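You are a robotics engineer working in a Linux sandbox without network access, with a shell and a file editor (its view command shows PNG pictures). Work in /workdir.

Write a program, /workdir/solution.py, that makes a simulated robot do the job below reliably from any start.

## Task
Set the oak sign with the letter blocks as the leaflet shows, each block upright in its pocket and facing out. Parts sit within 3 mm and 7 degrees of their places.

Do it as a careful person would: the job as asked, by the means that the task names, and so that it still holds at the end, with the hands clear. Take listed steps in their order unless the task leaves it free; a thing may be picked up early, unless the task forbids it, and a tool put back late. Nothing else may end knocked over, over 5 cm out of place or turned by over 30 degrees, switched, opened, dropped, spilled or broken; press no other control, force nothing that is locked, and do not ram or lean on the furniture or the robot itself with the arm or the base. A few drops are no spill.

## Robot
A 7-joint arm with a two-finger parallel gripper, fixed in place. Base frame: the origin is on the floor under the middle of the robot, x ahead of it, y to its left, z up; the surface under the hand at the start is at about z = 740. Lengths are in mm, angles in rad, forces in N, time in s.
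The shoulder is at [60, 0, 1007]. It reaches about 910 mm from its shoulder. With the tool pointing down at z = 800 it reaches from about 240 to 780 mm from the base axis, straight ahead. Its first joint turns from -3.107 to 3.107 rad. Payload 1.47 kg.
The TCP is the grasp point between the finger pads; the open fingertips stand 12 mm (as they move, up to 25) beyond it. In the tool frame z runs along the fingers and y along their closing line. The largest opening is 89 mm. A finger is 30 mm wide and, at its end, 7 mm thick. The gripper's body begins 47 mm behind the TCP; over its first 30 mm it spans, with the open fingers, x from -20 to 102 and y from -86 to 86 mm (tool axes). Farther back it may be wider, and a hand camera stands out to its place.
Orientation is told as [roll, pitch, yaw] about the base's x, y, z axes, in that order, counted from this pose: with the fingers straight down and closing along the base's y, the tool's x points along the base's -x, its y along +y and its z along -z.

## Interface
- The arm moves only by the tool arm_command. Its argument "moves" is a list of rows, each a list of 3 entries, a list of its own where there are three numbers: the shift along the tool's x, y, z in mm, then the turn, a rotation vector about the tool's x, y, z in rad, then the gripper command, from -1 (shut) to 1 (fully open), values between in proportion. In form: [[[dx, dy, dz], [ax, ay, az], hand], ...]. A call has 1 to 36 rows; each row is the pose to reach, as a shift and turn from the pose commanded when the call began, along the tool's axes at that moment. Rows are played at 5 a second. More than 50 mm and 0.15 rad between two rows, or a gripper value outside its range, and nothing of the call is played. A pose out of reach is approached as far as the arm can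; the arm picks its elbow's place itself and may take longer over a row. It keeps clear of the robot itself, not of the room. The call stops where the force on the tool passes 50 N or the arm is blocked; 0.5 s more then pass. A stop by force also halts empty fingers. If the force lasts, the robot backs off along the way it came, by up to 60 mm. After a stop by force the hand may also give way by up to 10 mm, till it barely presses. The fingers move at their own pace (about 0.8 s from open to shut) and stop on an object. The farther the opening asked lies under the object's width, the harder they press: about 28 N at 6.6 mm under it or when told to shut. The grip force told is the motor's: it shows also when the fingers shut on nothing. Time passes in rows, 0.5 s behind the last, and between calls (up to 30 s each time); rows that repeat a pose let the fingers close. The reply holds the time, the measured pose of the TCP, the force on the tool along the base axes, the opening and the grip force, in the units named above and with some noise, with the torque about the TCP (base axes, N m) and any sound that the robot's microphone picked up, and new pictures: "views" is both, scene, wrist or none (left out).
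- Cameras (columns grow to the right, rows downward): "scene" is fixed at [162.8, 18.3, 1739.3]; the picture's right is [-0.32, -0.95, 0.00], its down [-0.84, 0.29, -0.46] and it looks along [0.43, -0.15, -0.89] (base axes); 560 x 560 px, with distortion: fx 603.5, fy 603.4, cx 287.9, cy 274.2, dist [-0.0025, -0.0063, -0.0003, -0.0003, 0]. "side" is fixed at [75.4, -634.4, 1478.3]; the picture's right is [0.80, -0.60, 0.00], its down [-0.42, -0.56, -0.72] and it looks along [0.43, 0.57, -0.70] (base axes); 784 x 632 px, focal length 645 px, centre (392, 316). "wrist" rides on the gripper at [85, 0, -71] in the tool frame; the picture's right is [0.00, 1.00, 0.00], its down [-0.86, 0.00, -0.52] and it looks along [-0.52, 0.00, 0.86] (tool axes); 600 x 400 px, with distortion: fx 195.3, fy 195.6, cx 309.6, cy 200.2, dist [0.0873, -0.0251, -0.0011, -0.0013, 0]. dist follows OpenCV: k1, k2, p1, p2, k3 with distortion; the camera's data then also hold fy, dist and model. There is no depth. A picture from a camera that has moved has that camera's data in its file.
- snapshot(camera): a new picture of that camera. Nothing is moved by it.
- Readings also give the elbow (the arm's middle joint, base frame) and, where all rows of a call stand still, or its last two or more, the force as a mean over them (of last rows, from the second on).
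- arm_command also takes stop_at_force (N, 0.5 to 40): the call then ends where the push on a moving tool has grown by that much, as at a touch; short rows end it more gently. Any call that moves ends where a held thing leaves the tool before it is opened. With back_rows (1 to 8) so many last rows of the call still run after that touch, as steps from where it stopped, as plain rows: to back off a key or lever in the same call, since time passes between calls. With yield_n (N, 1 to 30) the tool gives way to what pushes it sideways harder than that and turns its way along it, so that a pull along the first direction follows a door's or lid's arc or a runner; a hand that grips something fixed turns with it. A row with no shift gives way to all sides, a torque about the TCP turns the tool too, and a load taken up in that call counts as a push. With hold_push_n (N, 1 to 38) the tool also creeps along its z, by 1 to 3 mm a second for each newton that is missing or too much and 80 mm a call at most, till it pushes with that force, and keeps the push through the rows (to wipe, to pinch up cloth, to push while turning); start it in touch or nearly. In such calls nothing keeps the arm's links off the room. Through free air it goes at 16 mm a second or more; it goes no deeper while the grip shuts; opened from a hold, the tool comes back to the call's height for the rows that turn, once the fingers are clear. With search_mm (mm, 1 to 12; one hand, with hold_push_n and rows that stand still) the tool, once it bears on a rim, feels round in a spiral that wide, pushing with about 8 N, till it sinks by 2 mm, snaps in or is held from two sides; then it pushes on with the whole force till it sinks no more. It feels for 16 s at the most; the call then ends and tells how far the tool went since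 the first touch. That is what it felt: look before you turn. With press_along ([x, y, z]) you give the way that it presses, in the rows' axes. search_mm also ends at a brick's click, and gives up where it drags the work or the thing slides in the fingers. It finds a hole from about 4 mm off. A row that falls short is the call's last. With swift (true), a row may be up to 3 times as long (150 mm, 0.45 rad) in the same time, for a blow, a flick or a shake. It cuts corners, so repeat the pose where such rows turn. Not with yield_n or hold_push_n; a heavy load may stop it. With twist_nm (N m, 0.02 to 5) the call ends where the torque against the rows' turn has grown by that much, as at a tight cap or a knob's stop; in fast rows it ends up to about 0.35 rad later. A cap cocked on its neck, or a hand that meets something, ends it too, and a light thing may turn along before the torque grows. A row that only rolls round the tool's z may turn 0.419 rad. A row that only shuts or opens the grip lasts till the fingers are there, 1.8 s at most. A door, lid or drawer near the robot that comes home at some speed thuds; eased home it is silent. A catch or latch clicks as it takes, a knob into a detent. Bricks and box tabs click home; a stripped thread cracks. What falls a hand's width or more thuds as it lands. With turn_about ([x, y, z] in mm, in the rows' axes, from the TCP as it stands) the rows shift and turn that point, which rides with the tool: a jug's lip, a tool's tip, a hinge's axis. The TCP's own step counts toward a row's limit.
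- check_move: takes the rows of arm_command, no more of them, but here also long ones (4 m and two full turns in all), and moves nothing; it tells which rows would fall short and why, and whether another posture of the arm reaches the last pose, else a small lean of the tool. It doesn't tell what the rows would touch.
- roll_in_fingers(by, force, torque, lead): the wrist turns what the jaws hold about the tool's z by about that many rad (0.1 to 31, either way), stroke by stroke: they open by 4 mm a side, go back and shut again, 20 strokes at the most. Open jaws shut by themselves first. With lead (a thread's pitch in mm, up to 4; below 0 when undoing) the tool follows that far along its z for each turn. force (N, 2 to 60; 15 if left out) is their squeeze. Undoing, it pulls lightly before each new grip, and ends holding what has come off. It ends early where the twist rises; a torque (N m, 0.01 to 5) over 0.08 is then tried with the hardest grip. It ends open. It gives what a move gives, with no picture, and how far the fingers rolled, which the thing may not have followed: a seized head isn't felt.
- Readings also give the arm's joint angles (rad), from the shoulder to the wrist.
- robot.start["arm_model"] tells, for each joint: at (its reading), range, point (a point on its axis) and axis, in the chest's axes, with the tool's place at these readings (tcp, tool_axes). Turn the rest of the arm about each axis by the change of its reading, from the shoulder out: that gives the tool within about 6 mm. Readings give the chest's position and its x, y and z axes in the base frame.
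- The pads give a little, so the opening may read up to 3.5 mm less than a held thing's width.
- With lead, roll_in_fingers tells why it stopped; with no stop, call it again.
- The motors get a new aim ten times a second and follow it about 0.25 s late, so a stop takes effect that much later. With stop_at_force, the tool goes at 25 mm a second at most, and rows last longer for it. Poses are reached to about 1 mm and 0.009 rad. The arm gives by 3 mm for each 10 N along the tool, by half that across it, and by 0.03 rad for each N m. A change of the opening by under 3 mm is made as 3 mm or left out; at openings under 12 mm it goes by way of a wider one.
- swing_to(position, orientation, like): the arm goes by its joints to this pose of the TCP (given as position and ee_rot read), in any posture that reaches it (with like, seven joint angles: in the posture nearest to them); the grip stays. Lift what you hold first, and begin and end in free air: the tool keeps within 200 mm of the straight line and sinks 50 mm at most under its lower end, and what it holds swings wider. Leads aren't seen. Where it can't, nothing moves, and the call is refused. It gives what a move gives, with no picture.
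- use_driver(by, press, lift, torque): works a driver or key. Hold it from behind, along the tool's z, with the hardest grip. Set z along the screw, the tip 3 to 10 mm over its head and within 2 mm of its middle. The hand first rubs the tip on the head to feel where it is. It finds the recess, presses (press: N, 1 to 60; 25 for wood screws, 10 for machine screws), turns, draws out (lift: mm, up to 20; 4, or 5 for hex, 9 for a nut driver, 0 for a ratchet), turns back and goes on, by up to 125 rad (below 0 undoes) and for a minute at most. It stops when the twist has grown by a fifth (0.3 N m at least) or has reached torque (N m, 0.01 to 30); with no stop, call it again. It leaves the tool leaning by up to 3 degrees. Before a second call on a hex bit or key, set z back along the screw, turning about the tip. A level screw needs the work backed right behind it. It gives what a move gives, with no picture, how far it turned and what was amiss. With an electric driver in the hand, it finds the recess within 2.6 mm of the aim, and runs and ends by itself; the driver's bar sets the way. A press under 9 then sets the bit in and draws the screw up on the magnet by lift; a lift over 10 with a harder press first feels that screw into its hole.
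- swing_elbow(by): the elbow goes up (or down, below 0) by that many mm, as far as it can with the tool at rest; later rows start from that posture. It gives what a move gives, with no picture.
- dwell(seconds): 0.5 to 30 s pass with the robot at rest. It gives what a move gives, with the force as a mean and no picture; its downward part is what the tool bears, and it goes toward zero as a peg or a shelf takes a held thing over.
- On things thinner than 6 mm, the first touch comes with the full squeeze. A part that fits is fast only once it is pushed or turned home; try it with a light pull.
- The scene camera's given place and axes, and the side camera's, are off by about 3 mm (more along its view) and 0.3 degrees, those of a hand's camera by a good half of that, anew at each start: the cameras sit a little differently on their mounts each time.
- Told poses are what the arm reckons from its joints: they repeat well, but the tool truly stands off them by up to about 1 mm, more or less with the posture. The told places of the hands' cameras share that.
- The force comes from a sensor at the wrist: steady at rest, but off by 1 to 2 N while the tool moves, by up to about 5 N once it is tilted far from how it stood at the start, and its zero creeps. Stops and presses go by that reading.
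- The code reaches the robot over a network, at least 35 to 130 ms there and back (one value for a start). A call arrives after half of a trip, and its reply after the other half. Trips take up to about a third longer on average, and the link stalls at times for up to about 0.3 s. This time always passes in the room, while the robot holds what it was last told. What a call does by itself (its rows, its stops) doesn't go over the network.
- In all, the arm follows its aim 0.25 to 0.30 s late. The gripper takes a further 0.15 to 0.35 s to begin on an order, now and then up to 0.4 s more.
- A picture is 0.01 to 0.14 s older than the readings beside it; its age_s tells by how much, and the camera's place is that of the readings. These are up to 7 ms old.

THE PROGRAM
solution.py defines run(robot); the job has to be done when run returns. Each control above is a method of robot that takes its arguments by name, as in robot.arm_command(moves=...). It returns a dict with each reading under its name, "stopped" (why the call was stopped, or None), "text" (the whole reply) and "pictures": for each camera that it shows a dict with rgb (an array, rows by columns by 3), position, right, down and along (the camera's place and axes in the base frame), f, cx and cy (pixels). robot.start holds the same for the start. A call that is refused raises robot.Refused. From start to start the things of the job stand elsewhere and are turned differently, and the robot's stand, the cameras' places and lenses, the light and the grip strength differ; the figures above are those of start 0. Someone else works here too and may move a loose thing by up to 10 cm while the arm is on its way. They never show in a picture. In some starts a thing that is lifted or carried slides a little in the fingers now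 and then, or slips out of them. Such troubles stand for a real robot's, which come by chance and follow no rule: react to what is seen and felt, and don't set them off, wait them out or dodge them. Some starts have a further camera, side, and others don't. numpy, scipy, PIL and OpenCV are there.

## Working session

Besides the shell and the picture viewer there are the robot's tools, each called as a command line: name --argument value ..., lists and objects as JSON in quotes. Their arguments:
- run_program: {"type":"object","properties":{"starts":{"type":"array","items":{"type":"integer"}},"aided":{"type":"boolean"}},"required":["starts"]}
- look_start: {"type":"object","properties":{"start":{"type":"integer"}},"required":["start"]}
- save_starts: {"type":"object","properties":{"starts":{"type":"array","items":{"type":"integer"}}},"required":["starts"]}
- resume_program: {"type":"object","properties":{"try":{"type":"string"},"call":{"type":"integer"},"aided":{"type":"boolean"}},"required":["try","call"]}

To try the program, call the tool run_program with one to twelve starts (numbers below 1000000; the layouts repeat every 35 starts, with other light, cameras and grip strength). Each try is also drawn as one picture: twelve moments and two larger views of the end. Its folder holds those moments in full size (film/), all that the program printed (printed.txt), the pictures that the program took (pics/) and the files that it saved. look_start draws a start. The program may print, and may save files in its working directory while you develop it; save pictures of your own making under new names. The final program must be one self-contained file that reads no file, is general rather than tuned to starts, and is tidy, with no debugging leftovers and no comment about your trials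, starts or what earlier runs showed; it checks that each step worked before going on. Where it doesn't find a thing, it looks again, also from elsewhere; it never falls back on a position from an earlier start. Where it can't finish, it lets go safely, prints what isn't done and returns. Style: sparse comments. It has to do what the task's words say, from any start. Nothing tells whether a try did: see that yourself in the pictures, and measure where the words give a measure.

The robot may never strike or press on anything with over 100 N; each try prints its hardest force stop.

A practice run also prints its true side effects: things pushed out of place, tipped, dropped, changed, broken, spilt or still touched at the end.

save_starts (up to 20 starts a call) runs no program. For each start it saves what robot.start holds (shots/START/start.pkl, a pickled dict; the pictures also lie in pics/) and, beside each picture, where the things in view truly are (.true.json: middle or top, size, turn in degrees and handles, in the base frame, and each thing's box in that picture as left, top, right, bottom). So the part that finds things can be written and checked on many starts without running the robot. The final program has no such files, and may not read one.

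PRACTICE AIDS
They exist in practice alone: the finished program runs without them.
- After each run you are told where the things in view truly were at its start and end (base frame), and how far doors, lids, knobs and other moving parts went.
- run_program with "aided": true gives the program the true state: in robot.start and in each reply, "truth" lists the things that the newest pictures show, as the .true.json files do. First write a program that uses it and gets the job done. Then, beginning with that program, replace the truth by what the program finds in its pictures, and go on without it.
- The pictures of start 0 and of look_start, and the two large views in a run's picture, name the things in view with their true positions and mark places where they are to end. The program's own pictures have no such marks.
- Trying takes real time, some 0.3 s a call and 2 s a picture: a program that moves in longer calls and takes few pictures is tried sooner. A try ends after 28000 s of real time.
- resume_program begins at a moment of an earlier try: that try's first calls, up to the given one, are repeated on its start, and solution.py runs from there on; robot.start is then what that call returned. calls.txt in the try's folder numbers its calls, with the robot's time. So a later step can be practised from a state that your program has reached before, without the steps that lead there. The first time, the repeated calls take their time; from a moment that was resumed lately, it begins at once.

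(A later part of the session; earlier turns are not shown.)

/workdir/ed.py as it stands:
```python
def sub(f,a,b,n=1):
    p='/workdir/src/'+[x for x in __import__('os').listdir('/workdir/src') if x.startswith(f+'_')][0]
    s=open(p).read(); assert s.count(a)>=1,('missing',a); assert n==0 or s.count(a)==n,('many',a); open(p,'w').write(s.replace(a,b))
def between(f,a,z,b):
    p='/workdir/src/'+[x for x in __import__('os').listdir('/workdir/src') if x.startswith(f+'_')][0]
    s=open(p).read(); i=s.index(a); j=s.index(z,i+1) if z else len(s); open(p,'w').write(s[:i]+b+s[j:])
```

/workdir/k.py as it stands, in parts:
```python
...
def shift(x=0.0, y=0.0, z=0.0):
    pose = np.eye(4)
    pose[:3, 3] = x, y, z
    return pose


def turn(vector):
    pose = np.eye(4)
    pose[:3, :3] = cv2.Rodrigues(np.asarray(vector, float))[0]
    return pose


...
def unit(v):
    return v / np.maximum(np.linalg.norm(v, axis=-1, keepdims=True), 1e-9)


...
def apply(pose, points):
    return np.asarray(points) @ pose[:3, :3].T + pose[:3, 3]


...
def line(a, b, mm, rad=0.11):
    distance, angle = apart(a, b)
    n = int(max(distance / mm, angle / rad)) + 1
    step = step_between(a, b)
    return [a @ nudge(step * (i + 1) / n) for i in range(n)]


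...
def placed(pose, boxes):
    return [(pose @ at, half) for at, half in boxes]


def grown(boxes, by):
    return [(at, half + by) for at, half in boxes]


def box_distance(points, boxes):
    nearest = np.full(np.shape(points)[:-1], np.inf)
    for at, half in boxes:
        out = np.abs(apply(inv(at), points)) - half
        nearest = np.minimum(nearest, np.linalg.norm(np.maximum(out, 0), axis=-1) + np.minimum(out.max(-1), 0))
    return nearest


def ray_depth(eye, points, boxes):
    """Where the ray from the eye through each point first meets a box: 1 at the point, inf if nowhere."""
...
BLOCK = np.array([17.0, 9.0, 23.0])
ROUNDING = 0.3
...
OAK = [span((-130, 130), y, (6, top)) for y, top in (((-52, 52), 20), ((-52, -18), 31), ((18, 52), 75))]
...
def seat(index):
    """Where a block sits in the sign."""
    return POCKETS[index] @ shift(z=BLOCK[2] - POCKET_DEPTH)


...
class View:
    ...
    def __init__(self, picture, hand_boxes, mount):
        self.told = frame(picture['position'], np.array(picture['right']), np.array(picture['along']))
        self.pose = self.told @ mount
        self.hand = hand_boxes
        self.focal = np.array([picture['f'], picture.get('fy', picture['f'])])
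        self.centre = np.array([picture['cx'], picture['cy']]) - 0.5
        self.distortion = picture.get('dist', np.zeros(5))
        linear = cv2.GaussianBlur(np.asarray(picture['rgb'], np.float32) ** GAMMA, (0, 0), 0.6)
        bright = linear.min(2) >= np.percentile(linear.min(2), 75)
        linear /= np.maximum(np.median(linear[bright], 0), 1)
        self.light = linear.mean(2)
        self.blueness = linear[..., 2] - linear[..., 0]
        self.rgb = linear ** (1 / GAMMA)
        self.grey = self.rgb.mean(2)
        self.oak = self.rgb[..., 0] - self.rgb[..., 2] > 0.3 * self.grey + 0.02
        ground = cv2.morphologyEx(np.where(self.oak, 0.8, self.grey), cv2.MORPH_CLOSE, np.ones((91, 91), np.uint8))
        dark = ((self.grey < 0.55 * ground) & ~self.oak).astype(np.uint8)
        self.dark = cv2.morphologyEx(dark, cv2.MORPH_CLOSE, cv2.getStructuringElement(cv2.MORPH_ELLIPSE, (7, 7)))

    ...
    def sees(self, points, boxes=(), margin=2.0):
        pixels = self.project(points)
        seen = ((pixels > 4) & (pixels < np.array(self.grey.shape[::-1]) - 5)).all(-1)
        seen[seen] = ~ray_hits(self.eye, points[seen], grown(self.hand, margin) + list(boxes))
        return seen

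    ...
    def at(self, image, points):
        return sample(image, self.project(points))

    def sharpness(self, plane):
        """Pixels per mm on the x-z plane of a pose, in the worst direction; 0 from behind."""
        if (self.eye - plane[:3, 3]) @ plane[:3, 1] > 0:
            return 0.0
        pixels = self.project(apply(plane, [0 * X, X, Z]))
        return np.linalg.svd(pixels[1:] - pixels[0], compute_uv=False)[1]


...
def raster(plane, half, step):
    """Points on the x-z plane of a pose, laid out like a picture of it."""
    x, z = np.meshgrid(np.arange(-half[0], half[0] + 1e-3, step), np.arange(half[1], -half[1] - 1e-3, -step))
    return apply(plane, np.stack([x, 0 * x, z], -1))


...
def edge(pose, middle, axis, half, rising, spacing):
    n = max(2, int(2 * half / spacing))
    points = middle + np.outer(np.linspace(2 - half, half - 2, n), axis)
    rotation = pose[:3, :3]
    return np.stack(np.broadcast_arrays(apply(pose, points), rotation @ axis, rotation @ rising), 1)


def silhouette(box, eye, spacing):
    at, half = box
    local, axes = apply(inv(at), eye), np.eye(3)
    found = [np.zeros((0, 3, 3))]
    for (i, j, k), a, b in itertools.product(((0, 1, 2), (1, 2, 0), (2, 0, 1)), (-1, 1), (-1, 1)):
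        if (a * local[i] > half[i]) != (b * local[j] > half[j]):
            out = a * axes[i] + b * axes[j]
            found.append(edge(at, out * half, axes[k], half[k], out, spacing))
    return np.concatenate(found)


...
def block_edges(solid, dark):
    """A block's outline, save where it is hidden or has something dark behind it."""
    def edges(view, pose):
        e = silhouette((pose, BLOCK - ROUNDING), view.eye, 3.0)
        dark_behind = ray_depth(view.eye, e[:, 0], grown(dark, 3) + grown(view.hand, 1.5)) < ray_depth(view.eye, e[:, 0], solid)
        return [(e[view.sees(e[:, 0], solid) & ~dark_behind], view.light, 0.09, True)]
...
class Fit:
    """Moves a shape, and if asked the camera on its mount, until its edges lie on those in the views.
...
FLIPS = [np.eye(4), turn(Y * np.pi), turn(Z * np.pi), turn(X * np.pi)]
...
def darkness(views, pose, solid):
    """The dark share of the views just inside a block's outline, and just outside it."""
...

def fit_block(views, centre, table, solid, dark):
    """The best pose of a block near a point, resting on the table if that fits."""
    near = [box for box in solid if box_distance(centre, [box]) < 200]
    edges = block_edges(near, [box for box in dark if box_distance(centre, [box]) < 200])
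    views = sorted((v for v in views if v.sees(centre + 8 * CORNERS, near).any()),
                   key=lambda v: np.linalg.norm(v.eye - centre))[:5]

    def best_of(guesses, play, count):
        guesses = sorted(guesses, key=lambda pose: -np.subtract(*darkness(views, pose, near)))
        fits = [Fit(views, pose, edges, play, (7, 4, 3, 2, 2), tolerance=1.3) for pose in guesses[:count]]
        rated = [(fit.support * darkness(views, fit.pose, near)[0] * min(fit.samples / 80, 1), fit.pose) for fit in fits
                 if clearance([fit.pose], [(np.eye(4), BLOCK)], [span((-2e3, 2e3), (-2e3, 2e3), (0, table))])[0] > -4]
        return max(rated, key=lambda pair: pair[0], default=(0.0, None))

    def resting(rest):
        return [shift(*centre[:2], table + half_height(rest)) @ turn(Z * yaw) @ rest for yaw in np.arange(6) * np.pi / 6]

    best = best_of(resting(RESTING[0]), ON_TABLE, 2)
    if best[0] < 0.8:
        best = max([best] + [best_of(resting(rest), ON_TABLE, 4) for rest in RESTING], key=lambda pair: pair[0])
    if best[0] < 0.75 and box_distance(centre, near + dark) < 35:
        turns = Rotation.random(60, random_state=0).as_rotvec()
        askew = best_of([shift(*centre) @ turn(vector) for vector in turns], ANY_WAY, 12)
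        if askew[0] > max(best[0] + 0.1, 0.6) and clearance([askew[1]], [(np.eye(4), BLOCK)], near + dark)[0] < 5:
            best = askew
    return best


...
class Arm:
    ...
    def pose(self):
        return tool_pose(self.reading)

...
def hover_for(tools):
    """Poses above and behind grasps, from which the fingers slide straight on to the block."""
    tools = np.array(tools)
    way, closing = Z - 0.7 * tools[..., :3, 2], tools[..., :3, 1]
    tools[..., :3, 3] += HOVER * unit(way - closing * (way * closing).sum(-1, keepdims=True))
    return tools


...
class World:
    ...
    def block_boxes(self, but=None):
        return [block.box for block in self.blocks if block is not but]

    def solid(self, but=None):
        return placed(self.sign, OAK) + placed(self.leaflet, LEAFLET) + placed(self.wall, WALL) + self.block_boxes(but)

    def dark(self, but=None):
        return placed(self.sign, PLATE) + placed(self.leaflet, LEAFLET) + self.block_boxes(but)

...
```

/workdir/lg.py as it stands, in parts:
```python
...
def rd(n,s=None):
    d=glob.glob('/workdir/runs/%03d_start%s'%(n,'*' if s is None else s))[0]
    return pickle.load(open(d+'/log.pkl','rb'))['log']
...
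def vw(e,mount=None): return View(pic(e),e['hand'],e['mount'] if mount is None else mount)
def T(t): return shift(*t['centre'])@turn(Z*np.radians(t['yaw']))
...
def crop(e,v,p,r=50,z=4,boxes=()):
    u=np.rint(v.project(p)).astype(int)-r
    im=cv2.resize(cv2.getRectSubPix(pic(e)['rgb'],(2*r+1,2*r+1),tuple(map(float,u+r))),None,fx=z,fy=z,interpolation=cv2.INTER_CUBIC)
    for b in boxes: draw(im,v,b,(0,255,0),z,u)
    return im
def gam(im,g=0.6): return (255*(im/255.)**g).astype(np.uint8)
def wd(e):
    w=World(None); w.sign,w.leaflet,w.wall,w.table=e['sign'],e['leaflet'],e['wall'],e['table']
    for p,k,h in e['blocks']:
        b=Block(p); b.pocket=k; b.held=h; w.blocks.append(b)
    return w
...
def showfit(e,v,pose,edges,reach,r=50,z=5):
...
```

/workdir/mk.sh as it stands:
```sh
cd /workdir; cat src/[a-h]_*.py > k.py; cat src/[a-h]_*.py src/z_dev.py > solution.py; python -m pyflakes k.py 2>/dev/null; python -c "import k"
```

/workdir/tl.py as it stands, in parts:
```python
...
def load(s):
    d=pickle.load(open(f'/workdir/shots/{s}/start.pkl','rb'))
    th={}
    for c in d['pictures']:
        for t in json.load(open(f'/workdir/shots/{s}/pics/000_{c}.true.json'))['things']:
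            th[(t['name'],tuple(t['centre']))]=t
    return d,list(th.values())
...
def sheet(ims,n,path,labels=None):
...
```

```bash
cd /workdir && ls runs | tail -15; head -120 runs/010_start7/log.txt | cut -c1-200
```

```text
008_start0
009_start0
009_start1
009_start2
009_start3
010_start1
010_start11
010_start14
010_start20
010_start28
010_start34
010_start4
010_start7
010_start8
010_start9
 20 c16 fit find_sign [4, 5, 6] sup 0.91 2485 [ 1.44 -0.84 2.61 0. 0. 1.66] ERR [ 2.4 0.4 -34.4] 1 t0
 20 c16 fit find_sign [4, 5, 6] sup 0.35 2486 [-0.74 0.67 3.86 0. 0. 1.61] ERR [ 3.1 0.4 -33.1] -179 t0
 59 c37 fit calibrate [8, 9, 10] sup 0.90 3882 [ 1.44 -0.02 -2.69 0. 0. -0.18] ERR [ 1. -0. -37.1] 0 t0
 59 c37 mount [-0.64 -0.21 2.94 -0.18 0.1 0.15] (532.0 95.0 739.9 y-162.5 z1.00)
 66 c42 fit read_leaflet [11] sup 0.95 208 [ 2.03 -1.98 -0.82 0. 0. -0.16] ERR [ 433.5 -116.7 -34.8] 73 t0
 66 c42 found 0.99 0.98 0.97 0.95 0.94 0.94 0.94 0.93 0.93 0.93 0.90
 66 c42 blocks 11
 101 c47 fit confirm [12] sup 0.85 62 [-0.39 -0.03 -0.69 0. 0. 0.41] ERR [0.8 0.1 0. ] -0 t0
 101 c47 read True (748.8 8.1 763.0 y34.9 z1.00) E 0.97 0.80 0.74
 119 c54 fit confirm [13] sup 1.00 55 [-0.14 -0.28 -0.06 0. 0. -0.03] ERR [ 1.5 -0.3 0.2] -0 t0
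 119 c54 read False (727.5 -50.3 763.2 y29.8 z1.00) 
 137 c61 fit confirm [14] sup 1.00 46 [-0.03 0.67 0.01 0. 0. 0.33] ERR [1.1 0.2 0.2] 0 t0
 137 c61 read True (727.1 -49.8 763.2 y30.1 z1.00) 4 0.99 0.65 0.63
 151 c67 fit confirm [15] sup 1.00 62 [ 0.04 -0.1 -0.09 0. 0. -0.25] ERR [1. 0.3 0.2] -0 t0
 151 c67 read True (644.0 -60.7 763.2 y167.7 z1.00) I 0.99 0.63 0.61
 163 c73 fit confirm [16] sup 1.00 59 [-0.12 0.42 0.04 0. 0. 0.06] ERR [ 0.3 0.6 -0. ] 0 t0
 163 c73 read True (497.3 -111.4 763.0 y41.2 z1.00) , 0.99 0.60 0.34
 172 c78 fit confirm [17] sup 1.00 62 [ 0.52 0.52 0.12 0. 0. -0.26] ERR [ 0.9 -0.1 0.2] 0 t0
 172 c78 read True (445.9 -297.1 763.2 y124.2 z1.00) N 0.99 0.87 0.73
 179 c83 fit confirm [18] sup 1.00 62 [-0.49 0.23 0.32 0. 0. 0.48] ERR [ 1. -0.2 0.3] -0 t0
 179 c83 read False (612.0 -390.2 763.3 y9.8 z1.00) 
 193 c89 fit confirm [19] sup 0.84 62 [ 0.05 0.49 -0.01 0. 0. 0.37] ERR [1. 0.3 0.3] 0 t0
 193 c89 read True (612.0 -389.7 763.3 y10.2 z1.00) F 0.99 0.99 0.75
 200 c94 fit confirm [20] sup 1.00 42 [ 0.14 -0.32 0.04 0. 0. -0.02] ERR [1.7 0.2 0.2] 1 t0
 200 c94 read False (755.7 -269.8 763.2 y144.6 z1.00) 
 216 c100 fit confirm [21] sup 1.00 62 [ 0.53 0.67 -0.01 0. 0. -0.23] ERR [0.9 0. 0.2] 0 t0
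 216 c100 read True (754.9 -270.0 763.2 y144.4 z1.00) 0 0.99 0.88 0.76
 234 c107 fit confirm [22] sup 1.00 47 [-0.12 -0.03 0.2 0. 0. 0.39] ERR [ 1.1 -0. 0.5] 0 t0
 234 c107 read False (809.1 -250.0 763.5 y114.2 z1.00) 
 234 c107 read True (809.1 -250.0 763.5 y114.2 z1.00) 
 245 c113 fit confirm [23] sup 1.00 62 [-0.43 0.24 0.06 0. 0. 0.51] ERR [1. 0.2 0.4] -180 t0
 245 c113 read False (730.0 113.2 763.4 y175.2 z1.00) 
 263 c120 fit confirm [24] sup 1.00 54 [ 0.09 0.61 -0.13 0. 0. -0.11] ERR [ 0.9 -0.4 0.3] 0 t0
 263 c120 read True (729.9 112.6 763.3 y175.1 z1.00) F 1.00 0.99 0.75
 282 c127 fit confirm [25] sup 1.00 55 [ 0.24 -0.49 0.51 0. 0. -0.11] ERR [1.2 1. 0.7] 180 t0
 282 c127 read True (811.2 126.0 763.7 y-23.3 z1.00) U 0.98 0.90 0.75
 294 c133 fit confirm [26] sup 0.94 62 [-0.13 -0.03 -0.14 0. 0. 0.31] ERR [0.6 0. 0.2] -180 t0
 294 c133 read False (651.6 302.0 763.2 y-69.6 z1.00) 
 307 c139 fit confirm [27] sup 1.00 62 [-0.33 0.13 0.35 0. 0. 0.17] ERR [0.6 0.4 0.5] 1 t0
 307 c139 read True (651.6 302.4 763.5 y-69.5 z1.00) 3 1.00 0.67 0.62
 307 c139 PICK 3 (651.6 302.4 763.5 y-69.5 z1.00) w 18.00 32.00 cost 0.27 tilt 0.00 [ 0. 0. 21.]
 315 c144 fit confirm [28] sup 1.00 62 [-0.49 -0.33 0.09 0. 0. -0.22] ERR [0.1 0.7 0.6] 0 t0
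 318 c146 fit confirm [29] sup 1.00 62 [-0.05 0.26 -0. 0. 0. -0.09] ERR [0.3 0.9 0.6] 0 t0
 320 c147 closed 17.90
 322 c149 SET 0
 329 c154 fit measure_hold [31] sup 0.83 18 [ 0.43 -0.18 -0.61 0. -2.03 0. ] ERR [ 0.6 0.4 -0.1] 1 t0
 329 c154 hold 1.73
 329 c154 fit set_in [31] sup 0.98 311 [ 0.75 0.13 -1.01 0. 0. -0.04] ERR [ 0.3 -0.4 -38.1] 0 t0
 335 c156 stopped arm_command stopped in row 10: the force on the tool changed by as much as was ask [0.1 0. 0.5]
 337 c156 release at (595.7 152.0 783.8 y-162.5 z1.00) ERR [ 0.7 -0. 0.8] 1 t0 [0.1 0. 0.5]
 340 c159 fit confirm [32] sup 0.63 51 [-0.02 -0.35 0.21 0. 0. 0.34] ERR [ 1.2 0.7 -0.9] 1 t0
 340 c159 fit confirm [32] sup 0.69 51 [ 6.85 -0.33 0.16 0. 0. 2.46] ERR [-5.4 -1.3 -0.9] 3 t0
 340 c159 set done True
 340 c159 PICK , (497.3 -111.4 763.0 y41.2 z1.00) w 18.00 32.00 cost 0.27 tilt 0.00 [ 0. 0. 21.]
 351 c165 fit confirm [33] sup 0.81 62 [-0.21 -0.26 0.16 0. 0. -0.11] ERR [0.3 0.3 0.1] 0 t0
 354 c167 fit confirm [34] sup 0.84 62 [-0.21 -0.26 0.16 0. 0. 0.05] ERR [ 0.3 -0. 0.3] 0 t0
 355 c168 closed 17.90
 357 c170 SET 1
 371 c176 fit measure_hold [36] sup 0.95 19 [-0.15 -0.09 -1.02 0. -0.79 -0. ] ERR [ 1. 0.7 -0.2] 0 t0
 371 c176 hold 1.34
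 371 c176 fit set_in [36] sup 0.99 307 [-0.41 0.32 0.01 0. 0. 0.02] ERR [ 0.8 -0.5 -38.1] 0 t0
 377 c178 stopped arm_command stopped in row 5: the force on the tool changed by as much as was aske [-0.6 -0.3 0. ]
 378 c179 stopped arm_command stopped in row 3: it sank and bears again, or is held from two sides; [-0.4 -0.3 1.2]
 381 c179 SEARCH [-1.3 0.01 8.79 0.12 0.17 -0.4 ]
 381 c179 release at (557.8 140.0 783.5 y-162.2 z1.00) ERR [ 0.8 -0. 0.5] -0 t0 [-0.4 -0.3 1.2]
 384 c182 fit confirm [37] sup 0.78 27 [-0.22 -0.41 0.17 0. 0. 0.48] ERR [ 0.6 -0. -0.9] -0 t0
 384 c182 fit confirm [37] sup 0.81 37 [ 7.76 -0.22 0.14 0. 0. 2.43] ERR [-7. -2.6 -0.9] 2 t0
 384 c182 set done True
 384 c182 PICK 4 (727.1 -49.8 763.2 y30.1 z1.00) w 18.00 32.00 cost 0.27 tilt 0.00 [ 0. 0. 21.]
 396 c188 fit confirm [38] sup 0.90 62 [-0.19 -0.26 0.13 0. 0. -0.37] ERR [ 1.1 -0.1 0.3] -0 t0
 399 c190 fit confirm [39] sup 0.87 62 [-0.56 0.36 -0.05 0. 0. 0.03] ERR [ 0.4 -0. 0.3] -0 t0
 401 c191 closed 17.90
 402 c193 SET 2
 413 c199 fit measure_hold [41] sup 0.58 19 [ 0.11 -0.03 0.11 0. -0.12 -0. ] ERR [0.5 0.8 0.2] 0 t0
 413 c199 hold 0.22
 413 c199 fit set_in [41] sup 1.00 290 [ 0.06 -0.3 0.09 0. 0. -0.01] ERR [ 0.7 -0.3 -38. ] 0 t0
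 418 c201 stopped arm_command stopped in row 10: the force on the tool changed by as much as was ask [-0.4 -0.2 0.5]
 421 c201 release at (521.7 128.4 783.1 y-162.7 z1.00) ERR [0.7 0.4 0.1] 0 t0 [-0.4 -0.2 0.5]
 424 c204 fit confirm [42] sup 0.74 27 [ 0. -0.09 0.18 0. 0. 0.25] ERR [ 0.1 0.2 -0.8] 1 t0
 424 c204 fit confirm [42] sup 0.54 26 [7.22 0.73 0.02 0. 0. 2.66] ERR [-6.5 -2.8 -1. ] 3 t0
 424 c204 set done True
 424 c204 PICK 0 (754.9 -270.0 763.2 y144.4 z1.00) w 18.00 32.00 cost 0.36 tilt 10.00 [ 1.22 -0. 20.89]
 432 c209 fit confirm [43] sup 0.94 62 [-0.41 -0.31 0.31 0. 0. -0.1 ] ERR [1.4 0. 0.5] 0 t0
 435 c211 fit confirm [44] sup 0.94 62 [-0.41 -0.23 0.27 0. 0. 0.16] ERR [ 1.9 -0. 0.8] 0 t0
 437 c212 closed 17.90
 438 c214 SET 3
 446 c219 fit measure_hold [46] sup 0.67 18 [-0.2 -0.26 -0.45 -0. -1.66 -0. ] ERR [1.4 0.3 0.1] 0 t0
 446 c219 hold 1.28
 446 c219 fit set_in [46] sup 1.00 264 [ 0.03 -0.02 0.19 0. 0. -0.01] ERR [ 0.6 -0.3 -37.8] 0 t0
 452 c221 stopped arm_command stopped in row 9: the force on the tool changed by as much as was aske [-0.5 -0.1 0.4]
 454 c221 release at (484.4 116.8 783.7 y-162.6 z1.00) ERR [1.4 0.8 0.7] 0 t0 [-0.5 -0.1 0.4]
 457 c224 fit confirm [47] sup 0.69 29 [ 0.17 -0.32 0.16 0. 0. 0.41] ERR [ 0.7 0.7 -0.6] 1 t0
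 457 c224 fit confirm [47] sup 0.00 17 [ 0. -0. 0. 0. 0. 0.] ERR [ 0.9 0.4 -0.8] 0 t0
 457 c224 set done True
 457 c224 PICK E (748.8 8.1 763.0 y34.9 z1.00) w 18.00 32.00 cost 0.27 tilt 0.00 [ 0. 0. 21.]
 469 c230 fit confirm [48] sup 0.94 62 [-0.22 -0.05 0.04 0. 0. 0.05] ERR [ 0.7 -0. 0.1] -0 t0
 472 c232 fit confirm [49] sup 0.87 62 [-0.24 0.07 0.21 0. 0. 0.14] ERR [ 0.4 -0.1 0.3] 0 t0
 473 c233 closed 17.90
 475 c235 SET 4
 486 c241 fit measure_hold [51] sup 0.81 21 [-0.25 0.25 0.61 0. 0.24 -0. ] ERR [ 0.5 -0.1 0.9] 0 t0
 486 c241 hold 0.77
 486 c241 fit set_in [51] sup 0.99 191 [-0.05 0.03 -0.11 0. 0. -0.01] ERR [ 0.7 -0.3 -37.9] 0 t0
 491 c243 stopped arm_command stopped in row 5: the force on the tool changed by as much as was aske [-0.2 0.2 -0.4]
 510 c244 SEARCH [-1.47 0.95 8.59 -0.1 0.68 -1.38]
 510 c244 release at (446.6 103.9 782.8 y-161.3 z1.00) ERR [ 0.6 -0.1 -0.2] -0 t1 [-0.5 5.1 6.7]
 514 c247 fit confirm [52] sup 0.93 28 [0.44 0.75 0.27 0. 0. 0.87] ERR [ 0.6 -0.1 -0.6] 0 t0
 514 c247 set done True
 514 c247 PICK ? (809.1 -250.0 763.5 y114.2 z1.00) w 18.00 32.00 cost 0.67 tilt 30.00 [ 3.5 0. 12.06]
 522 c252 fit confirm [53] sup 0.81 62 [ 0.39 0.34 -0. 0. 0. 0.12] ERR [0.6 0.2 0.5] 0 t0
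 526 c254 fit confirm [54] sup 0.52 62 [-0.48 0.03 -0.01 0. 0. 0.42] ERR [ 0.8 -0.3 0.5] 1 t0
 526 c254 fit confirm [54] sup 0.52 62 [-0.51 0.04 0.04 0. 0. 0.71] ERR [ 0.8 -0.3 0.6] 1 t0
 526 c254 SURPRISE a block is not where it was
 573 c290 fit find_sign [59, 60, 61] sup 0.94 1678 [ 3.29 -0.35 0.12 0. 0. 1.62] ERR [ 0.7 -0.6 -36.9] -0 t0
 573 c290 fit find_sign [59, 60, 61] sup 0.37 1703 [-2.67 -0.02 1.92 0. 0. 1.66] ERR [ 1.4 -0.8 -35.2] 180 t0
 573 c290 fit confirm [59, 60, 61] sup 0.62 128 [-0.14 0.62 0.31 0. 0. -0.38] ERR [ 0.5 -0.8 0.4] 0 t0
 573 c290 fit confirm [59, 60, 61] sup 0.70 141 [ 0.6 0.64 0.02 0. 0. -0.49] ERR [ 0.4 -0.6 0.1] -1 t0
 573 c290 fit confirm [59, 60, 61] sup 0.46 153 [ 0.34 0.33 0.1 0. 0. -0.26] ERR [ 0.8 -0.4 0.2] 0 t0
 573 c290 found 0.93
 573 c290 blocks 10
 621 c311 fit confirm [63, 64, 65] sup 0.62 278 [-0.46 0.08 -0.02 0. 0. -0.31] ERR [ 0.6 -0.2 0. ] 0 t0
```

```bash
cd /workdir && cat tl.py | head -40; cat > t11.py <<'E'
from lg import *
import sys
L=rd(10,7)
ims=[]
for i in (54,53,32,37,42,47):
    e=L[i]; v=vw(e); w=wd(e)
    b=min(w.blocks,key=lambda b:np.linalg.norm((b.pose-e['tool'])[:3,3]))
    ims.append(showfit(e,v,b.pose,block_edges(w.solid(b),w.dark(b)),3,60,4))
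sheet(ims,3)
E
python t11.py; grep -c "" runs/010_start*/log.txt
```

```text
import pickle,json,numpy as np
def load(s):
    d=pickle.load(open(f'/workdir/shots/{s}/start.pkl','rb'))
    th={}
    for c in d['pictures']:
        for t in json.load(open(f'/workdir/shots/{s}/pics/000_{c}.true.json'))['things']:
            th[(t['name'],tuple(t['centre']))]=t
    return d,list(th.values())
import cv2
def sheet(ims,n,path,labels=None):
    ims=[np.ascontiguousarray(i if i.ndim==3 else np.dstack([i]*3)).astype(np.uint8) for i in ims]
    h=max(i.shape[0] for i in ims); w=max(i.shape[1] for i in ims)
    out=np.zeros((h*((len(ims)+n-1)//n),w*n,3),np.uint8)
    for k,i in enumerate(ims):
        i=i[:,:,::-1].copy()
        if labels is not False: cv2.putText(i,str(k if labels is None else labels[k]),(2,13),0,.45,(0,255,255),1)
        out[k//n*h:k//n*h+i.shape[0],k%n*w:k%n*w+i.shape[1]]=i
    cv2.imwrite(path,out)
def proj(c,P):
    M=np.array([c['right'],c['down'],c['along']]); q=(np.asarray(P,float)-c['position'])@M.T
    x=q[...,0]/q[...,2]; y=q[...,1]/q[...,2]; k1,k2,p1,p2,k3=c.get('dist',[0]*5)
    r2=x*x+y*y; s=1+r2*(k1+r2*(k2+r2*k3))
    u=x*s+2*p1*x*y+p2*(r2+2*x*x); v=y*s+p1*(r2+2*y*y)+2*p2*x*y
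    out=np.stack([c['f']*u+c['cx'],c.get('fy',c['f'])*v+c['cy']],-1)
    out[(q[...,2]<1)|(r2>3.8)]=-100
    return out
def Rz(a): return np.array([[np.cos(a),-np.sin(a),0],[np.sin(a),np.cos(a),0],[0,0,1]])
def rect(c,o,ex,ey,xs,ys):
    X,Y=np.meshgrid(xs,ys); P=o+X[...,None]*ex+Y[...,None]*ey
    u=proj(c,P).astype(np.float32)
    return cv2.remap(c['rgb'],u[...,0],u[...,1],cv2.INTER_CUBIC)
def grid(im,xs,ys,st=10):
    im=im.copy()
    for x in range(int(np.ceil(min(xs)/st))*st,int(max(xs)),st):
        i=int(np.argmin(abs(xs-x))); im[::6,i]=(0,255,0)
        if x%(2*st)==0: cv2.putText(im,str(x),(i,im.shape[0]-3),0,.35,(255,255,0))
    for y in range(int(np.ceil(min(ys)/st))*st,int(max(ys)),st):
        i=int(np.argmin(abs(ys-y))); im[i,::6]=(0,255,0); cv2.putText(im,str(y),(15,i),0,.35,(255,255,0))
    return im
runs/010_start1/log.txt:306
runs/010_start11/log.txt:230
runs/010_start14/log.txt:262
runs/010_start20/log.txt:224
runs/010_start28/log.txt:268
runs/010_start34/log.txt:241
runs/010_start4/log.txt:220
runs/010_start7/log.txt:335
runs/010_start8/log.txt:334
runs/010_start9/log.txt:344Traceback (most recent call last):
  File "/workdir/t11.py", line 9, in <module>
    sheet(ims,3)
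    ~~~~~^^^^^^^
TypeError: sheet() missing 1 required positional argument: 'path'
```

```bash
cd /workdir && sed -i "s/def sheet(ims,n,path,/def sheet(ims,n,path='v\/a.png',/" tl.py && python t11.py
```

```text
(no output)
```

View /workdir/v/a.png

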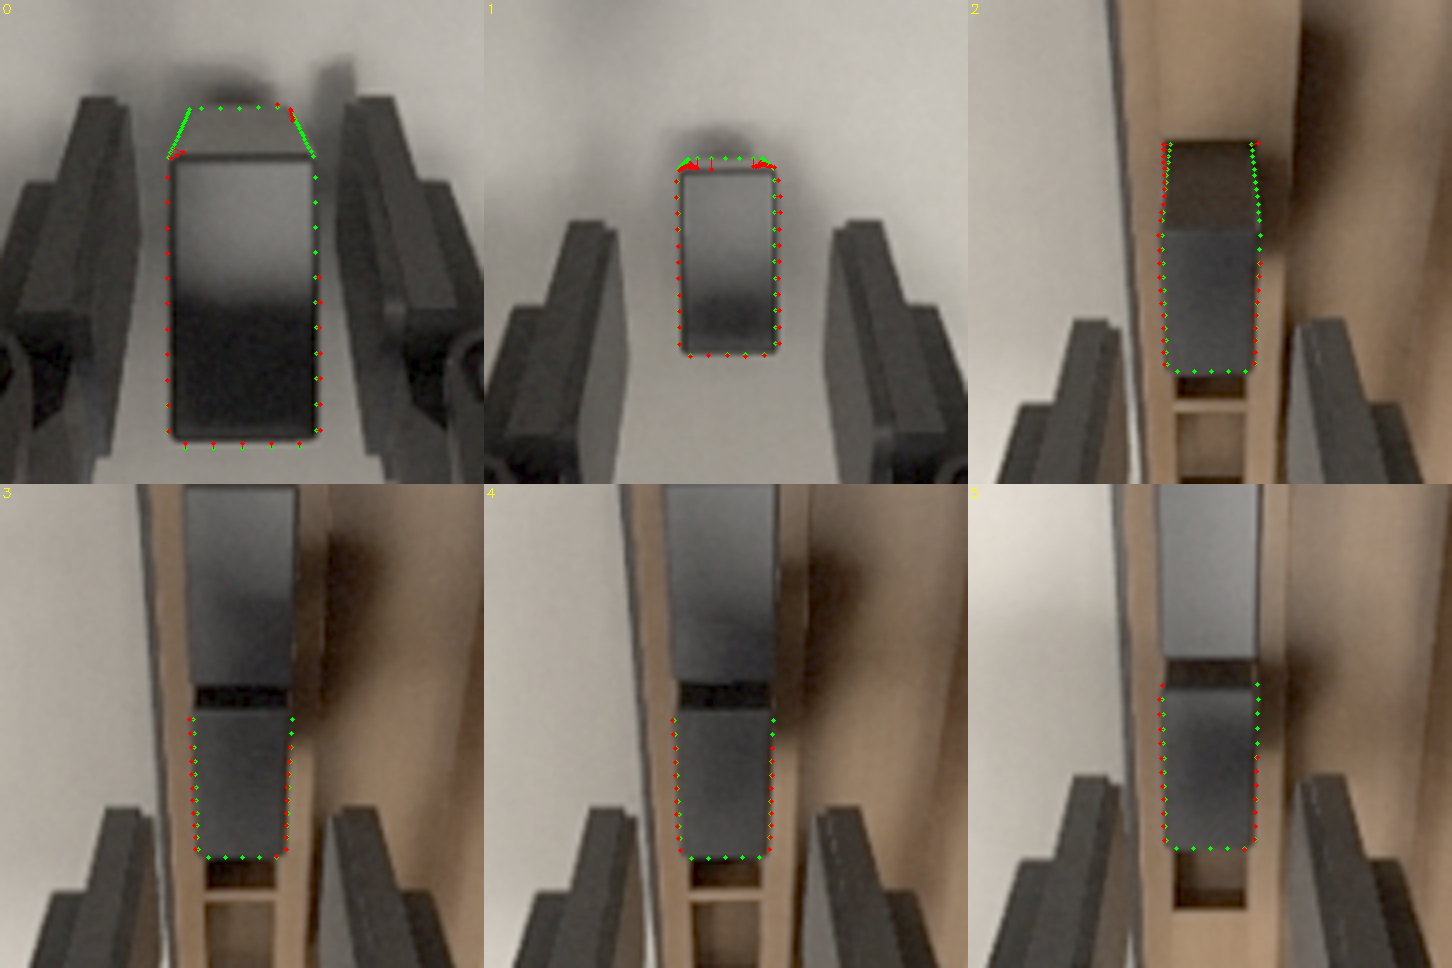

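```bash
cd /workdir && cat > t12.py <<'E'
from lg import *
import sys
G=np.array(list(itertools.product((-12,-6,0,6,12),(-5,0,5),(-8,2,11,20))),float)
def filled(views,sign,pocket,others):
    pts=apply(sign@seat(pocket),G); sh=[np.zeros(0)]
    oak=placed(sign,OAK)
    for v in views:
        ob=ray_depth(v.eye,pts,grown(oak,-2.5))<ray_depth(v.eye,pts,grown(others+v.hand,2.5))
        p=pts[v.sees(pts,grown(oak,2))&ob]
        sh.append(v.at(~v.oak,p))
    sh=np.concatenate(sh)
    return (sh.mean() if len(sh) else np.nan),len(sh)
for s in map(int,sys.argv[1:]):
    L=rd(10,s); res=[]
    for i,e in enumerate(L):
        if e['sign'] is None or e['leaflet'] is None or e['tag'] not in('set_in','sweep','look_from'): continue
        v=vw(e); w=wd(e)
        tb=[T(t) for t in e['truth'] if 'block' in t['name']]
        ts=[t for t in e['truth'] if 'oak' in t['name']]
        if not ts or np.linalg.norm(ts[0]['centre'][:2]-e['sign'][:2,3])>3: continue
        held=[b.box for b in w.blocks if b.held]
        for k in range(11):
            goal=w.sign@seat(k)
            d=[np.linalg.norm((p-goal)[:3,3]) for p in tb]
            occ=min(d)<4
            if not occ and any(b.pocket==k for b in w.blocks): continue
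            others=[(p,BLOCK) for p,x in zip(tb,d) if x>4]+held
            f,n=filled([v],w.sign,k,others)
            if n>=10: res.append((occ,f,n,i,k,e['tag']))
    for o in (True,False):
        r=sorted([x for x in res if x[0]==o],key=lambda x:x[1]*(1 if o else -1))
        print(s,o,len(r),np.percentile([x[1] for x in r],[0,1,5,50,95,99,100]),[(round(float(x[1]),2),)+x[2:5] for x in r[:4]])
E
OMP_NUM_THREADS=1 python t12.py 7 1 8 11 14 > /tmp/a.txt & OMP_NUM_THREADS=1 python t12.py 9 4 20 28 34 > /tmp/b.txt; wait; cat /tmp/a.txt /tmp/b.txt
```

```text
7 True 383 [0.   0.   0.   0.97 1.   1.   1.  ] [(0.0, 16, 55, 1), (0.0, 18, 55, 2), (0.0, 18, 55, 3), (0.0, 16, 55, 4)]
7 False 505 [0.   0.   0.   0.   0.04 0.23 0.28] [(0.28, 60, 134, 10), (0.27, 60, 84, 9), (0.26, 60, 46, 3), (0.25, 60, 109, 9)]
1 True 313 [0. 0. 0. 1. 1. 1. 1.] [(0.0, 23, 73, 3), (0.0, 22, 73, 4), (0.0, 22, 89, 1), (0.0, 25, 100, 1)]
1 False 266 [0.   0.   0.   0.   0.04 0.19 0.41] [(0.41, 36, 107, 7), (0.3, 60, 35, 0), (0.3, 33, 35, 3), (0.13, 46, 10, 9)]
8 True 555 [0. 0. 0. 1. 1. 1. 1.] [(0.0, 25, 51, 0), (0.0, 25, 51, 2), (0.0, 17, 55, 3), (0.0, 25, 59, 0)]
8 False 321 [0.   0.   0.   0.   0.07 0.25 0.42] [(0.42, 60, 34, 1), (0.29, 60, 50, 10), (0.26, 50, 111, 7), (0.25, 60, 91, 4)]
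11 True 267 [0.   0.   0.   0.94 1.   1.   1.  ] [(0.0, 20, 57, 0), (0.0, 16, 57, 2), (0.0, 20, 58, 0), (0.0, 20, 58, 1)]
11 False 492 [0.   0.   0.   0.   0.29 0.64 0.71] [(0.71, 60, 54, 8), (0.68, 60, 158, 8), (0.68, 60, 131, 8), (0.66, 60, 104, 8)]
14 True 246 [0.   0.   0.12 0.98 1.   1.   1.  ] [(0.0, 10, 127, 4), (0.0, 10, 154, 4), (0.0, 30, 178, 0), (0.0, 30, 178, 1)]
14 False 664 [0.   0.   0.   0.   0.04 0.18 0.26] [(0.26, 60, 179, 7), (0.25, 59, 10, 0), (0.23, 10, 102, 9), (0.22, 10, 133, 9)]
9 True 433 [0. 0. 0. 1. 1. 1. 1.] [(0.0, 25, 41, 2), (0.0, 25, 68, 2), (0.0, 25, 68, 3), (0.0, 20, 72, 0)]
9 False 500 [0.   0.   0.   0.   0.08 0.21 0.38] [(0.38, 43, 57, 10), (0.28, 44, 122, 10), (0.26, 44, 84, 10), (0.23, 60, 62, 1)]
4 True 220 [0.   0.   0.01 1.   1.   1.   1.  ] [(0.0, 30, 77, 0), (0.0, 30, 108, 0), (0.0, 30, 126, 0), (0.0, 13, 127, 1)]
4 False 671 [0.   0.   0.   0.   0.23 0.46 0.64] [(0.64, 58, 99, 2), (0.63, 60, 132, 3), (0.58, 60, 64, 3), (0.53, 54, 64, 1)]
20 True 280 [0.   0.   0.02 0.88 1.   1.   1.  ] [(0.0, 20, 48, 0), (0.0, 20, 82, 2), (0.0, 20, 104, 0), (0.0, 20, 105, 3)]
20 False 918 [0.   0.   0.   0.   0.16 0.4  0.53] [(0.53, 20, 10, 0), (0.53, 45, 87, 1), (0.51, 54, 75, 3), (0.49, 54, 44, 1)]
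28 True 283 [0.   0.01 0.13 1.   1.   1.   1.  ] [(0.0, 30, 71, 0), (0.0, 30, 167, 0), (0.01, 30, 178, 0), (0.01, 30, 82, 0)]
28 False 821 [0.   0.   0.   0.   0.05 0.12 0.5 ] [(0.5, 21, 9, 5), (0.22, 49, 9, 6), (0.18, 19, 99, 5), (0.17, 18, 181, 4)]
34 True 312 [0.   0.   0.   0.98 1.   1.   1.  ] [(0.0, 16, 42, 1), (0.0, 18, 74, 1), (0.0, 20, 74, 2), (0.0, 20, 74, 3)]
34 False 727 [0.   0.   0.   0.   0.03 0.08 0.3 ] [(0.3, 57, 68, 4), (0.17, 60, 31, 2), (0.17, 60, 36, 3), (0.16, 36, 63, 3)]
```

```bash
cd /workdir && cat > t11.py <<'E'
from lg import *
ims=[]
for s,i in ((7,55),(1,73),(8,51),(11,54),(4,99),(14,178)):
    e=rd(10,s)[i]; v=vw(e); w=wd(e)
    ims.append(gam(crop(e,v,apply(e['sign'],50*Z),80,3),0.8))
sheet(ims,3)
E
python t11.py
```

```text
(no output)
```

View /workdir/v/a.png

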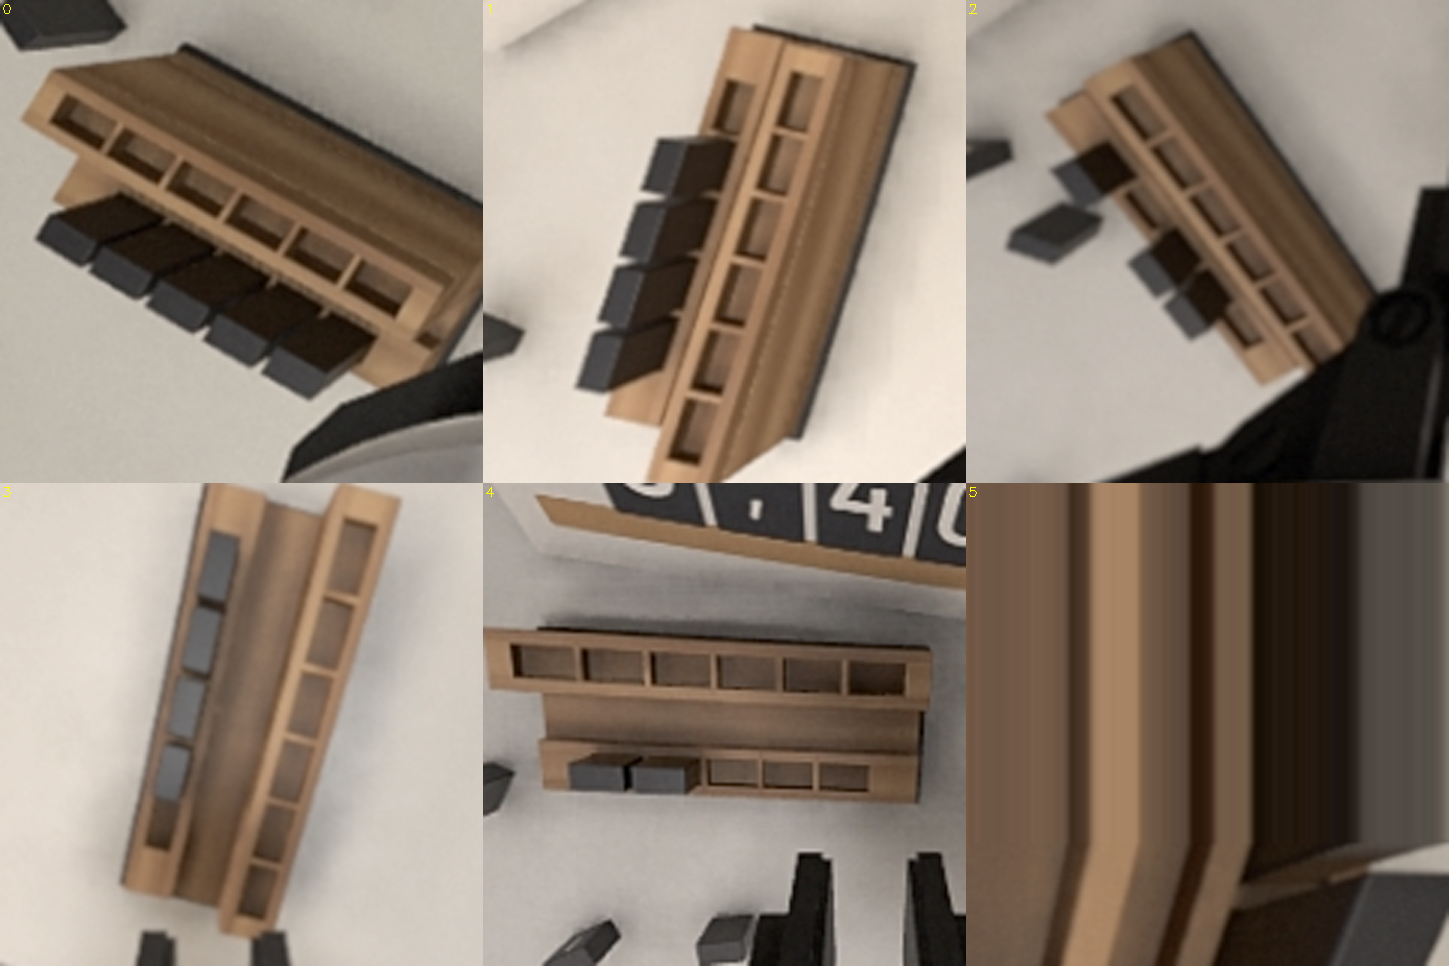

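```bash
cd /workdir && cat > t13.py <<'E'
from lg import *
import sys
A=[];B=[];C=[]
side=np.array([(x,y,z) for x in(-11,0,11) for y in(-9,9) for z in (-4,6,16)],float)
top=np.array([(x,y,23) for x in(-11,0,11) for y in(-3,3)],float)
rng=np.random.default_rng(0)
for s in (7,1,8,11,14,9,4,20,28,34):
    L=rd(10,s)
    for i,e in list(enumerate(L))[::3]:
        if e['sign'] is None or e['leaflet'] is None or e['tag'] not in('set_in','sweep','look_from'): continue
        ts=[t for t in e['truth'] if 'oak' in t['name']]
        if not ts or np.linalg.norm(ts[0]['centre'][:2]-e['sign'][:2,3])>2: continue
        v=vw(e); w=wd(e)
        tb=[T(t) for t in e['truth'] if 'block' in t['name']]
        if len(tb)<11: continue
        oak=placed(w.sign,OAK)
        col=lambda p: np.stack([v.at(v.rgb[...,c],p) for c in range(3)],-1)
        for p in tb:
            if p[2,3]>775 and box_distance(p[:3,3],oak)<14:
                bx=grown(oak+[(q,BLOCK) for q in tb if q is not p],3)+[(p,BLOCK-0.3)]
                q=apply(p,side[side[:,1]>0]); 
                if v.sharpness(p@FLIPS[2])>0.3: A.append(col(q[v.sees(q,bx)]))
                q=apply(p,top); C.append(col(q[v.sees(q,bx)]))
        q=np.c_[rng.uniform(-125,125,150),rng.uniform(-48,48,150),np.zeros(150)]
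        q[:,2]=np.where(q[:,1]<-18,31,np.where(q[:,1]>18,75,20))+.1
        q=apply(w.sign,q); B.append(col(q[v.sees(q,oak+grown([(p,BLOCK) for p in tb],4))]))
im=np.zeros((600,900,3),np.uint8)
for D,c in ((B,0),(A,1),(C,2)):
    D=np.concatenate(D); print(len(D))
    g=D.mean(1); t=D[:,0]-D[:,2]
    H=np.histogram2d(t,g,(200,300),((-.1,.5),(0,.9)))[0][::-1]
    im[...,c]=cv2.resize(np.minimum(np.sqrt(H)*110,255).astype(np.uint8),(900,600),interpolation=0)
cv2.line(im,(0,480),(900,480-270),(255,255,255),1)
for g in range(9): cv2.putText(im,'%.1f'%(g/10),(g*100,595),0,.4,(255,255,255))
sheet([im],1)
E
OMP_NUM_THREADS=1 python t13.py
```

```text
20561
3005
5867
```

View /workdir/v/a.png

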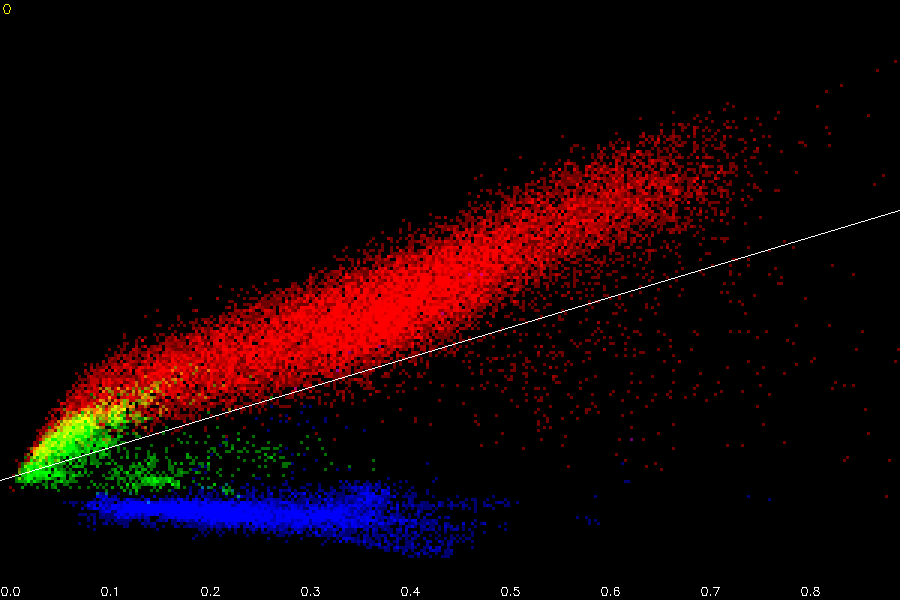

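```bash
cd /workdir && cp -r src src_010 && python - <<'E'
from ed import *
sub('d',"self.oak = self.rgb[..., 0] - self.rgb[..., 2] > 0.3 * self.grey + 0.02","self.oak = self.rgb[..., 0] - self.rgb[..., 2] > np.maximum(0.3 * self.grey + 0.02, 0.1)")
sub('d',"""            found.append(edge(at, out * half, axes[k], half[k], out, spacing))
""","""            across = np.linalg.norm(np.cross(unit(out * half - local), axes[k]))
            found.append(edge(at, out * half, axes[k], half[k], out, spacing / max(across, 0.1)))
""")
sub('d',"e = silhouette((pose, BLOCK - ROUNDING), view.eye, 3.0)","e = silhouette((pose, BLOCK - ROUNDING), view.eye, 2.3)")
sub('e','''def fit_block(''','''def oak_showing(views, pose, oak, others):
    """The share of a seated block's top at which the views show the oak behind it instead."""
    top, shows = raster(pose @ shift(z=BLOCK[2]) @ turn(X * np.pi / 2), (12, 4), 4).reshape(-1, 3), [[0.0]]
    for view in views:
        oak_behind = ray_depth(view.eye, top, grown(oak, -2)) < ray_depth(view.eye, top, grown(others, 2))
        shows.append(view.at(view.oak, top[oak_behind & view.sees(top, grown(oak, 2))]))
    return np.concatenate(shows).mean()


def fit_block(''')
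E
sh mk.sh; cat > t12.py <<'E'
from lg import *
import sys
R=[]
for n,s in [(10,int(a)) for a in sys.argv[1:]]:
    L=rd(n,s)
    for i,e in enumerate(L):
        if e['sign'] is None or e['leaflet'] is None or not e['blocks']: continue
        w=wd(e)
        if any(b.held for b in w.blocks): continue
        if e['tag'] in('set_in','pick','park'):
            v=vw(e)
            if e['tag']=='pick' and L[i-1]['tag']=='pick': tip=e['tool'][:3,3]-20*Z; tag='pick2'
            else: tip=2*e['tool'][:3,3]-hover_for(e['tool'])[:3,3]-20*Z; tag=e['tag']
            b=min(w.blocks,key=lambda b:np.linalg.norm(b.pose[:3,3]-tip))
            solid=w.solid(b)
            f=Fit([v],b.pose,block_edges(solid,w.dark(b)),(1.5,1.5,.7,0,0,.03),(4,3,2,2),tolerance=1.3)
            t=min([t for t in e['truth'] if 'block' in t['name']],key=lambda t:np.linalg.norm(t['centre']-b.pose[:3,3]))
            R.append((tag,s,i,f.support,f.samples,darkness([v],f.pose,solid)[0],oak_showing([v],b.pose,placed(w.sign,OAK),w.block_boxes(b)) if tag=='set_in' else 0,np.linalg.norm(t['centre']-b.pose[:3,3]),np.linalg.norm(t['centre']-f.pose[:3,3])))
pickle.dump(R,open('/tmp/r%s.pkl'%sys.argv[1],'wb'))
E
OMP_NUM_THREADS=1 python t12.py 7 1 8 11 14 & OMP_NUM_THREADS=1 python t12.py 9 4 20 28 34; wait; cat > t12b.py <<'E'
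import pickle,numpy as np
np.set_printoptions(precision=2,suppress=True,linewidth=200)
R=pickle.load(open('/tmp/r7.pkl','rb'))+pickle.load(open('/tmp/r9.pkl','rb'))
for tag in ('pick','pick2','park','set_in'):
    a=np.array([r[1:] for r in R if r[0]==tag]); print(tag,len(a))
    print(a[np.argsort(a[:,2])[:5]]); print(a[np.argsort(a[:,4])[:3]]); print('oak',a[:,5].max(),'err',np.percentile(a[:,7],[50,90,100]))
E
python t12b.py
```

```text
pick 111
[[ 14.   141.     0.24  41.     0.92   0.     1.39   1.42]
 [ 11.   128.     0.39  41.     0.92   0.     0.84   1.4 ]
 [ 11.   155.     0.41  41.     0.92   0.     0.77   1.26]
 [ 11.   101.     0.41  41.     0.92   0.     0.97   1.48]
 [ 11.    78.     0.45  20.     0.92   0.     0.7    1.11]]
[[ 28.   150.     1.    46.     0.59   0.     1.92   0.65]
 [  7.    53.     0.8   46.     0.73   0.     1.22   1.04]
 [  7.   128.     0.8   46.     0.76   0.     0.87   1.2 ]]
oak 0.0 err [0.85 1.4  1.78]
pick2 104
[[ 28.   113.     0.56  45.     0.94   0.     1.46   1.72]
 [ 28.   183.     0.61  70.     0.96   0.     1.22   1.51]
 [ 34.   154.     0.62  48.     0.88   0.     1.34   1.57]
 [ 34.    96.     0.62  48.     0.84   0.     1.66   1.43]
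 [ 34.   125.     0.65  48.     0.85   0.     1.18   1.18]]
[[ 28.   151.     0.9   39.     0.77   0.     0.8    0.47]
 [  7.   129.     0.7   46.     0.77   0.     1.     1.3 ]
 [  7.    54.     0.67  46.     0.77   0.     0.84   1.22]]
oak 0.0 err [0.88 1.46 2.03]
park 24
[[ 8.   86.    0.74 42.    0.92  0.    0.11  0.41]
 [14.   32.    0.87 52.    0.94  0.    1.67  1.28]
 [14.   78.    0.87 52.    0.94  0.    1.27  1.55]
 [ 9.   89.    0.89 46.    0.94  0.    0.39  0.74]
 [ 8.   80.    0.9  52.    0.94  0.    0.7   0.52]]
[[  8.   127.     1.    49.     0.76   0.     0.7    1.05]
 [  8.    86.     0.74  42.     0.92   0.     0.11   0.41]
 [ 14.    42.     1.    52.     0.94   0.     1.24   1.18]]
oak 0.0 err [0.98 1.39 1.74]
set_in 67
[[  8.   133.     0.15  20.     0.92   0.     0.41   0.26]
 [ 34.    68.     0.18  22.     0.92   0.     1.11   1.08]
 [ 14.   114.     0.2   41.     0.92   0.     1.44   1.5 ]
 [ 20.    76.     0.2   20.     0.91   0.     0.56   0.68]
 [ 14.    83.     0.22  41.     0.92   0.     0.15   0.69]]
[[  7.   172.     0.74  23.     0.89   0.     1.12   0.82]
 [  7.    37.     0.72  29.     0.91   0.     1.27   1.08]
 [  7.    52.     0.93  30.     0.91   0.     1.41   0.86]]
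oak 0.0 err [0.79 1.67 3.11]
```

```bash
cd /workdir && cat > t11.py <<'E'
from lg import *
ims=[]
for s,i in ((14,141),(11,128),(8,133),(34,68),(28,113),(28,183),(34,154),(28,150)):
    e=rd(10,s)[i]; v=vw(e); w=wd(e)
    b=min(w.blocks,key=lambda b:np.linalg.norm((b.pose-e['tool'])[:2,3]))
    ims.append(showfit(e,v,b.pose,block_edges(w.solid(b),w.dark(b)),3,55,3))
sheet(ims,4)
E
python t11.py
```

```text
(no output)
```

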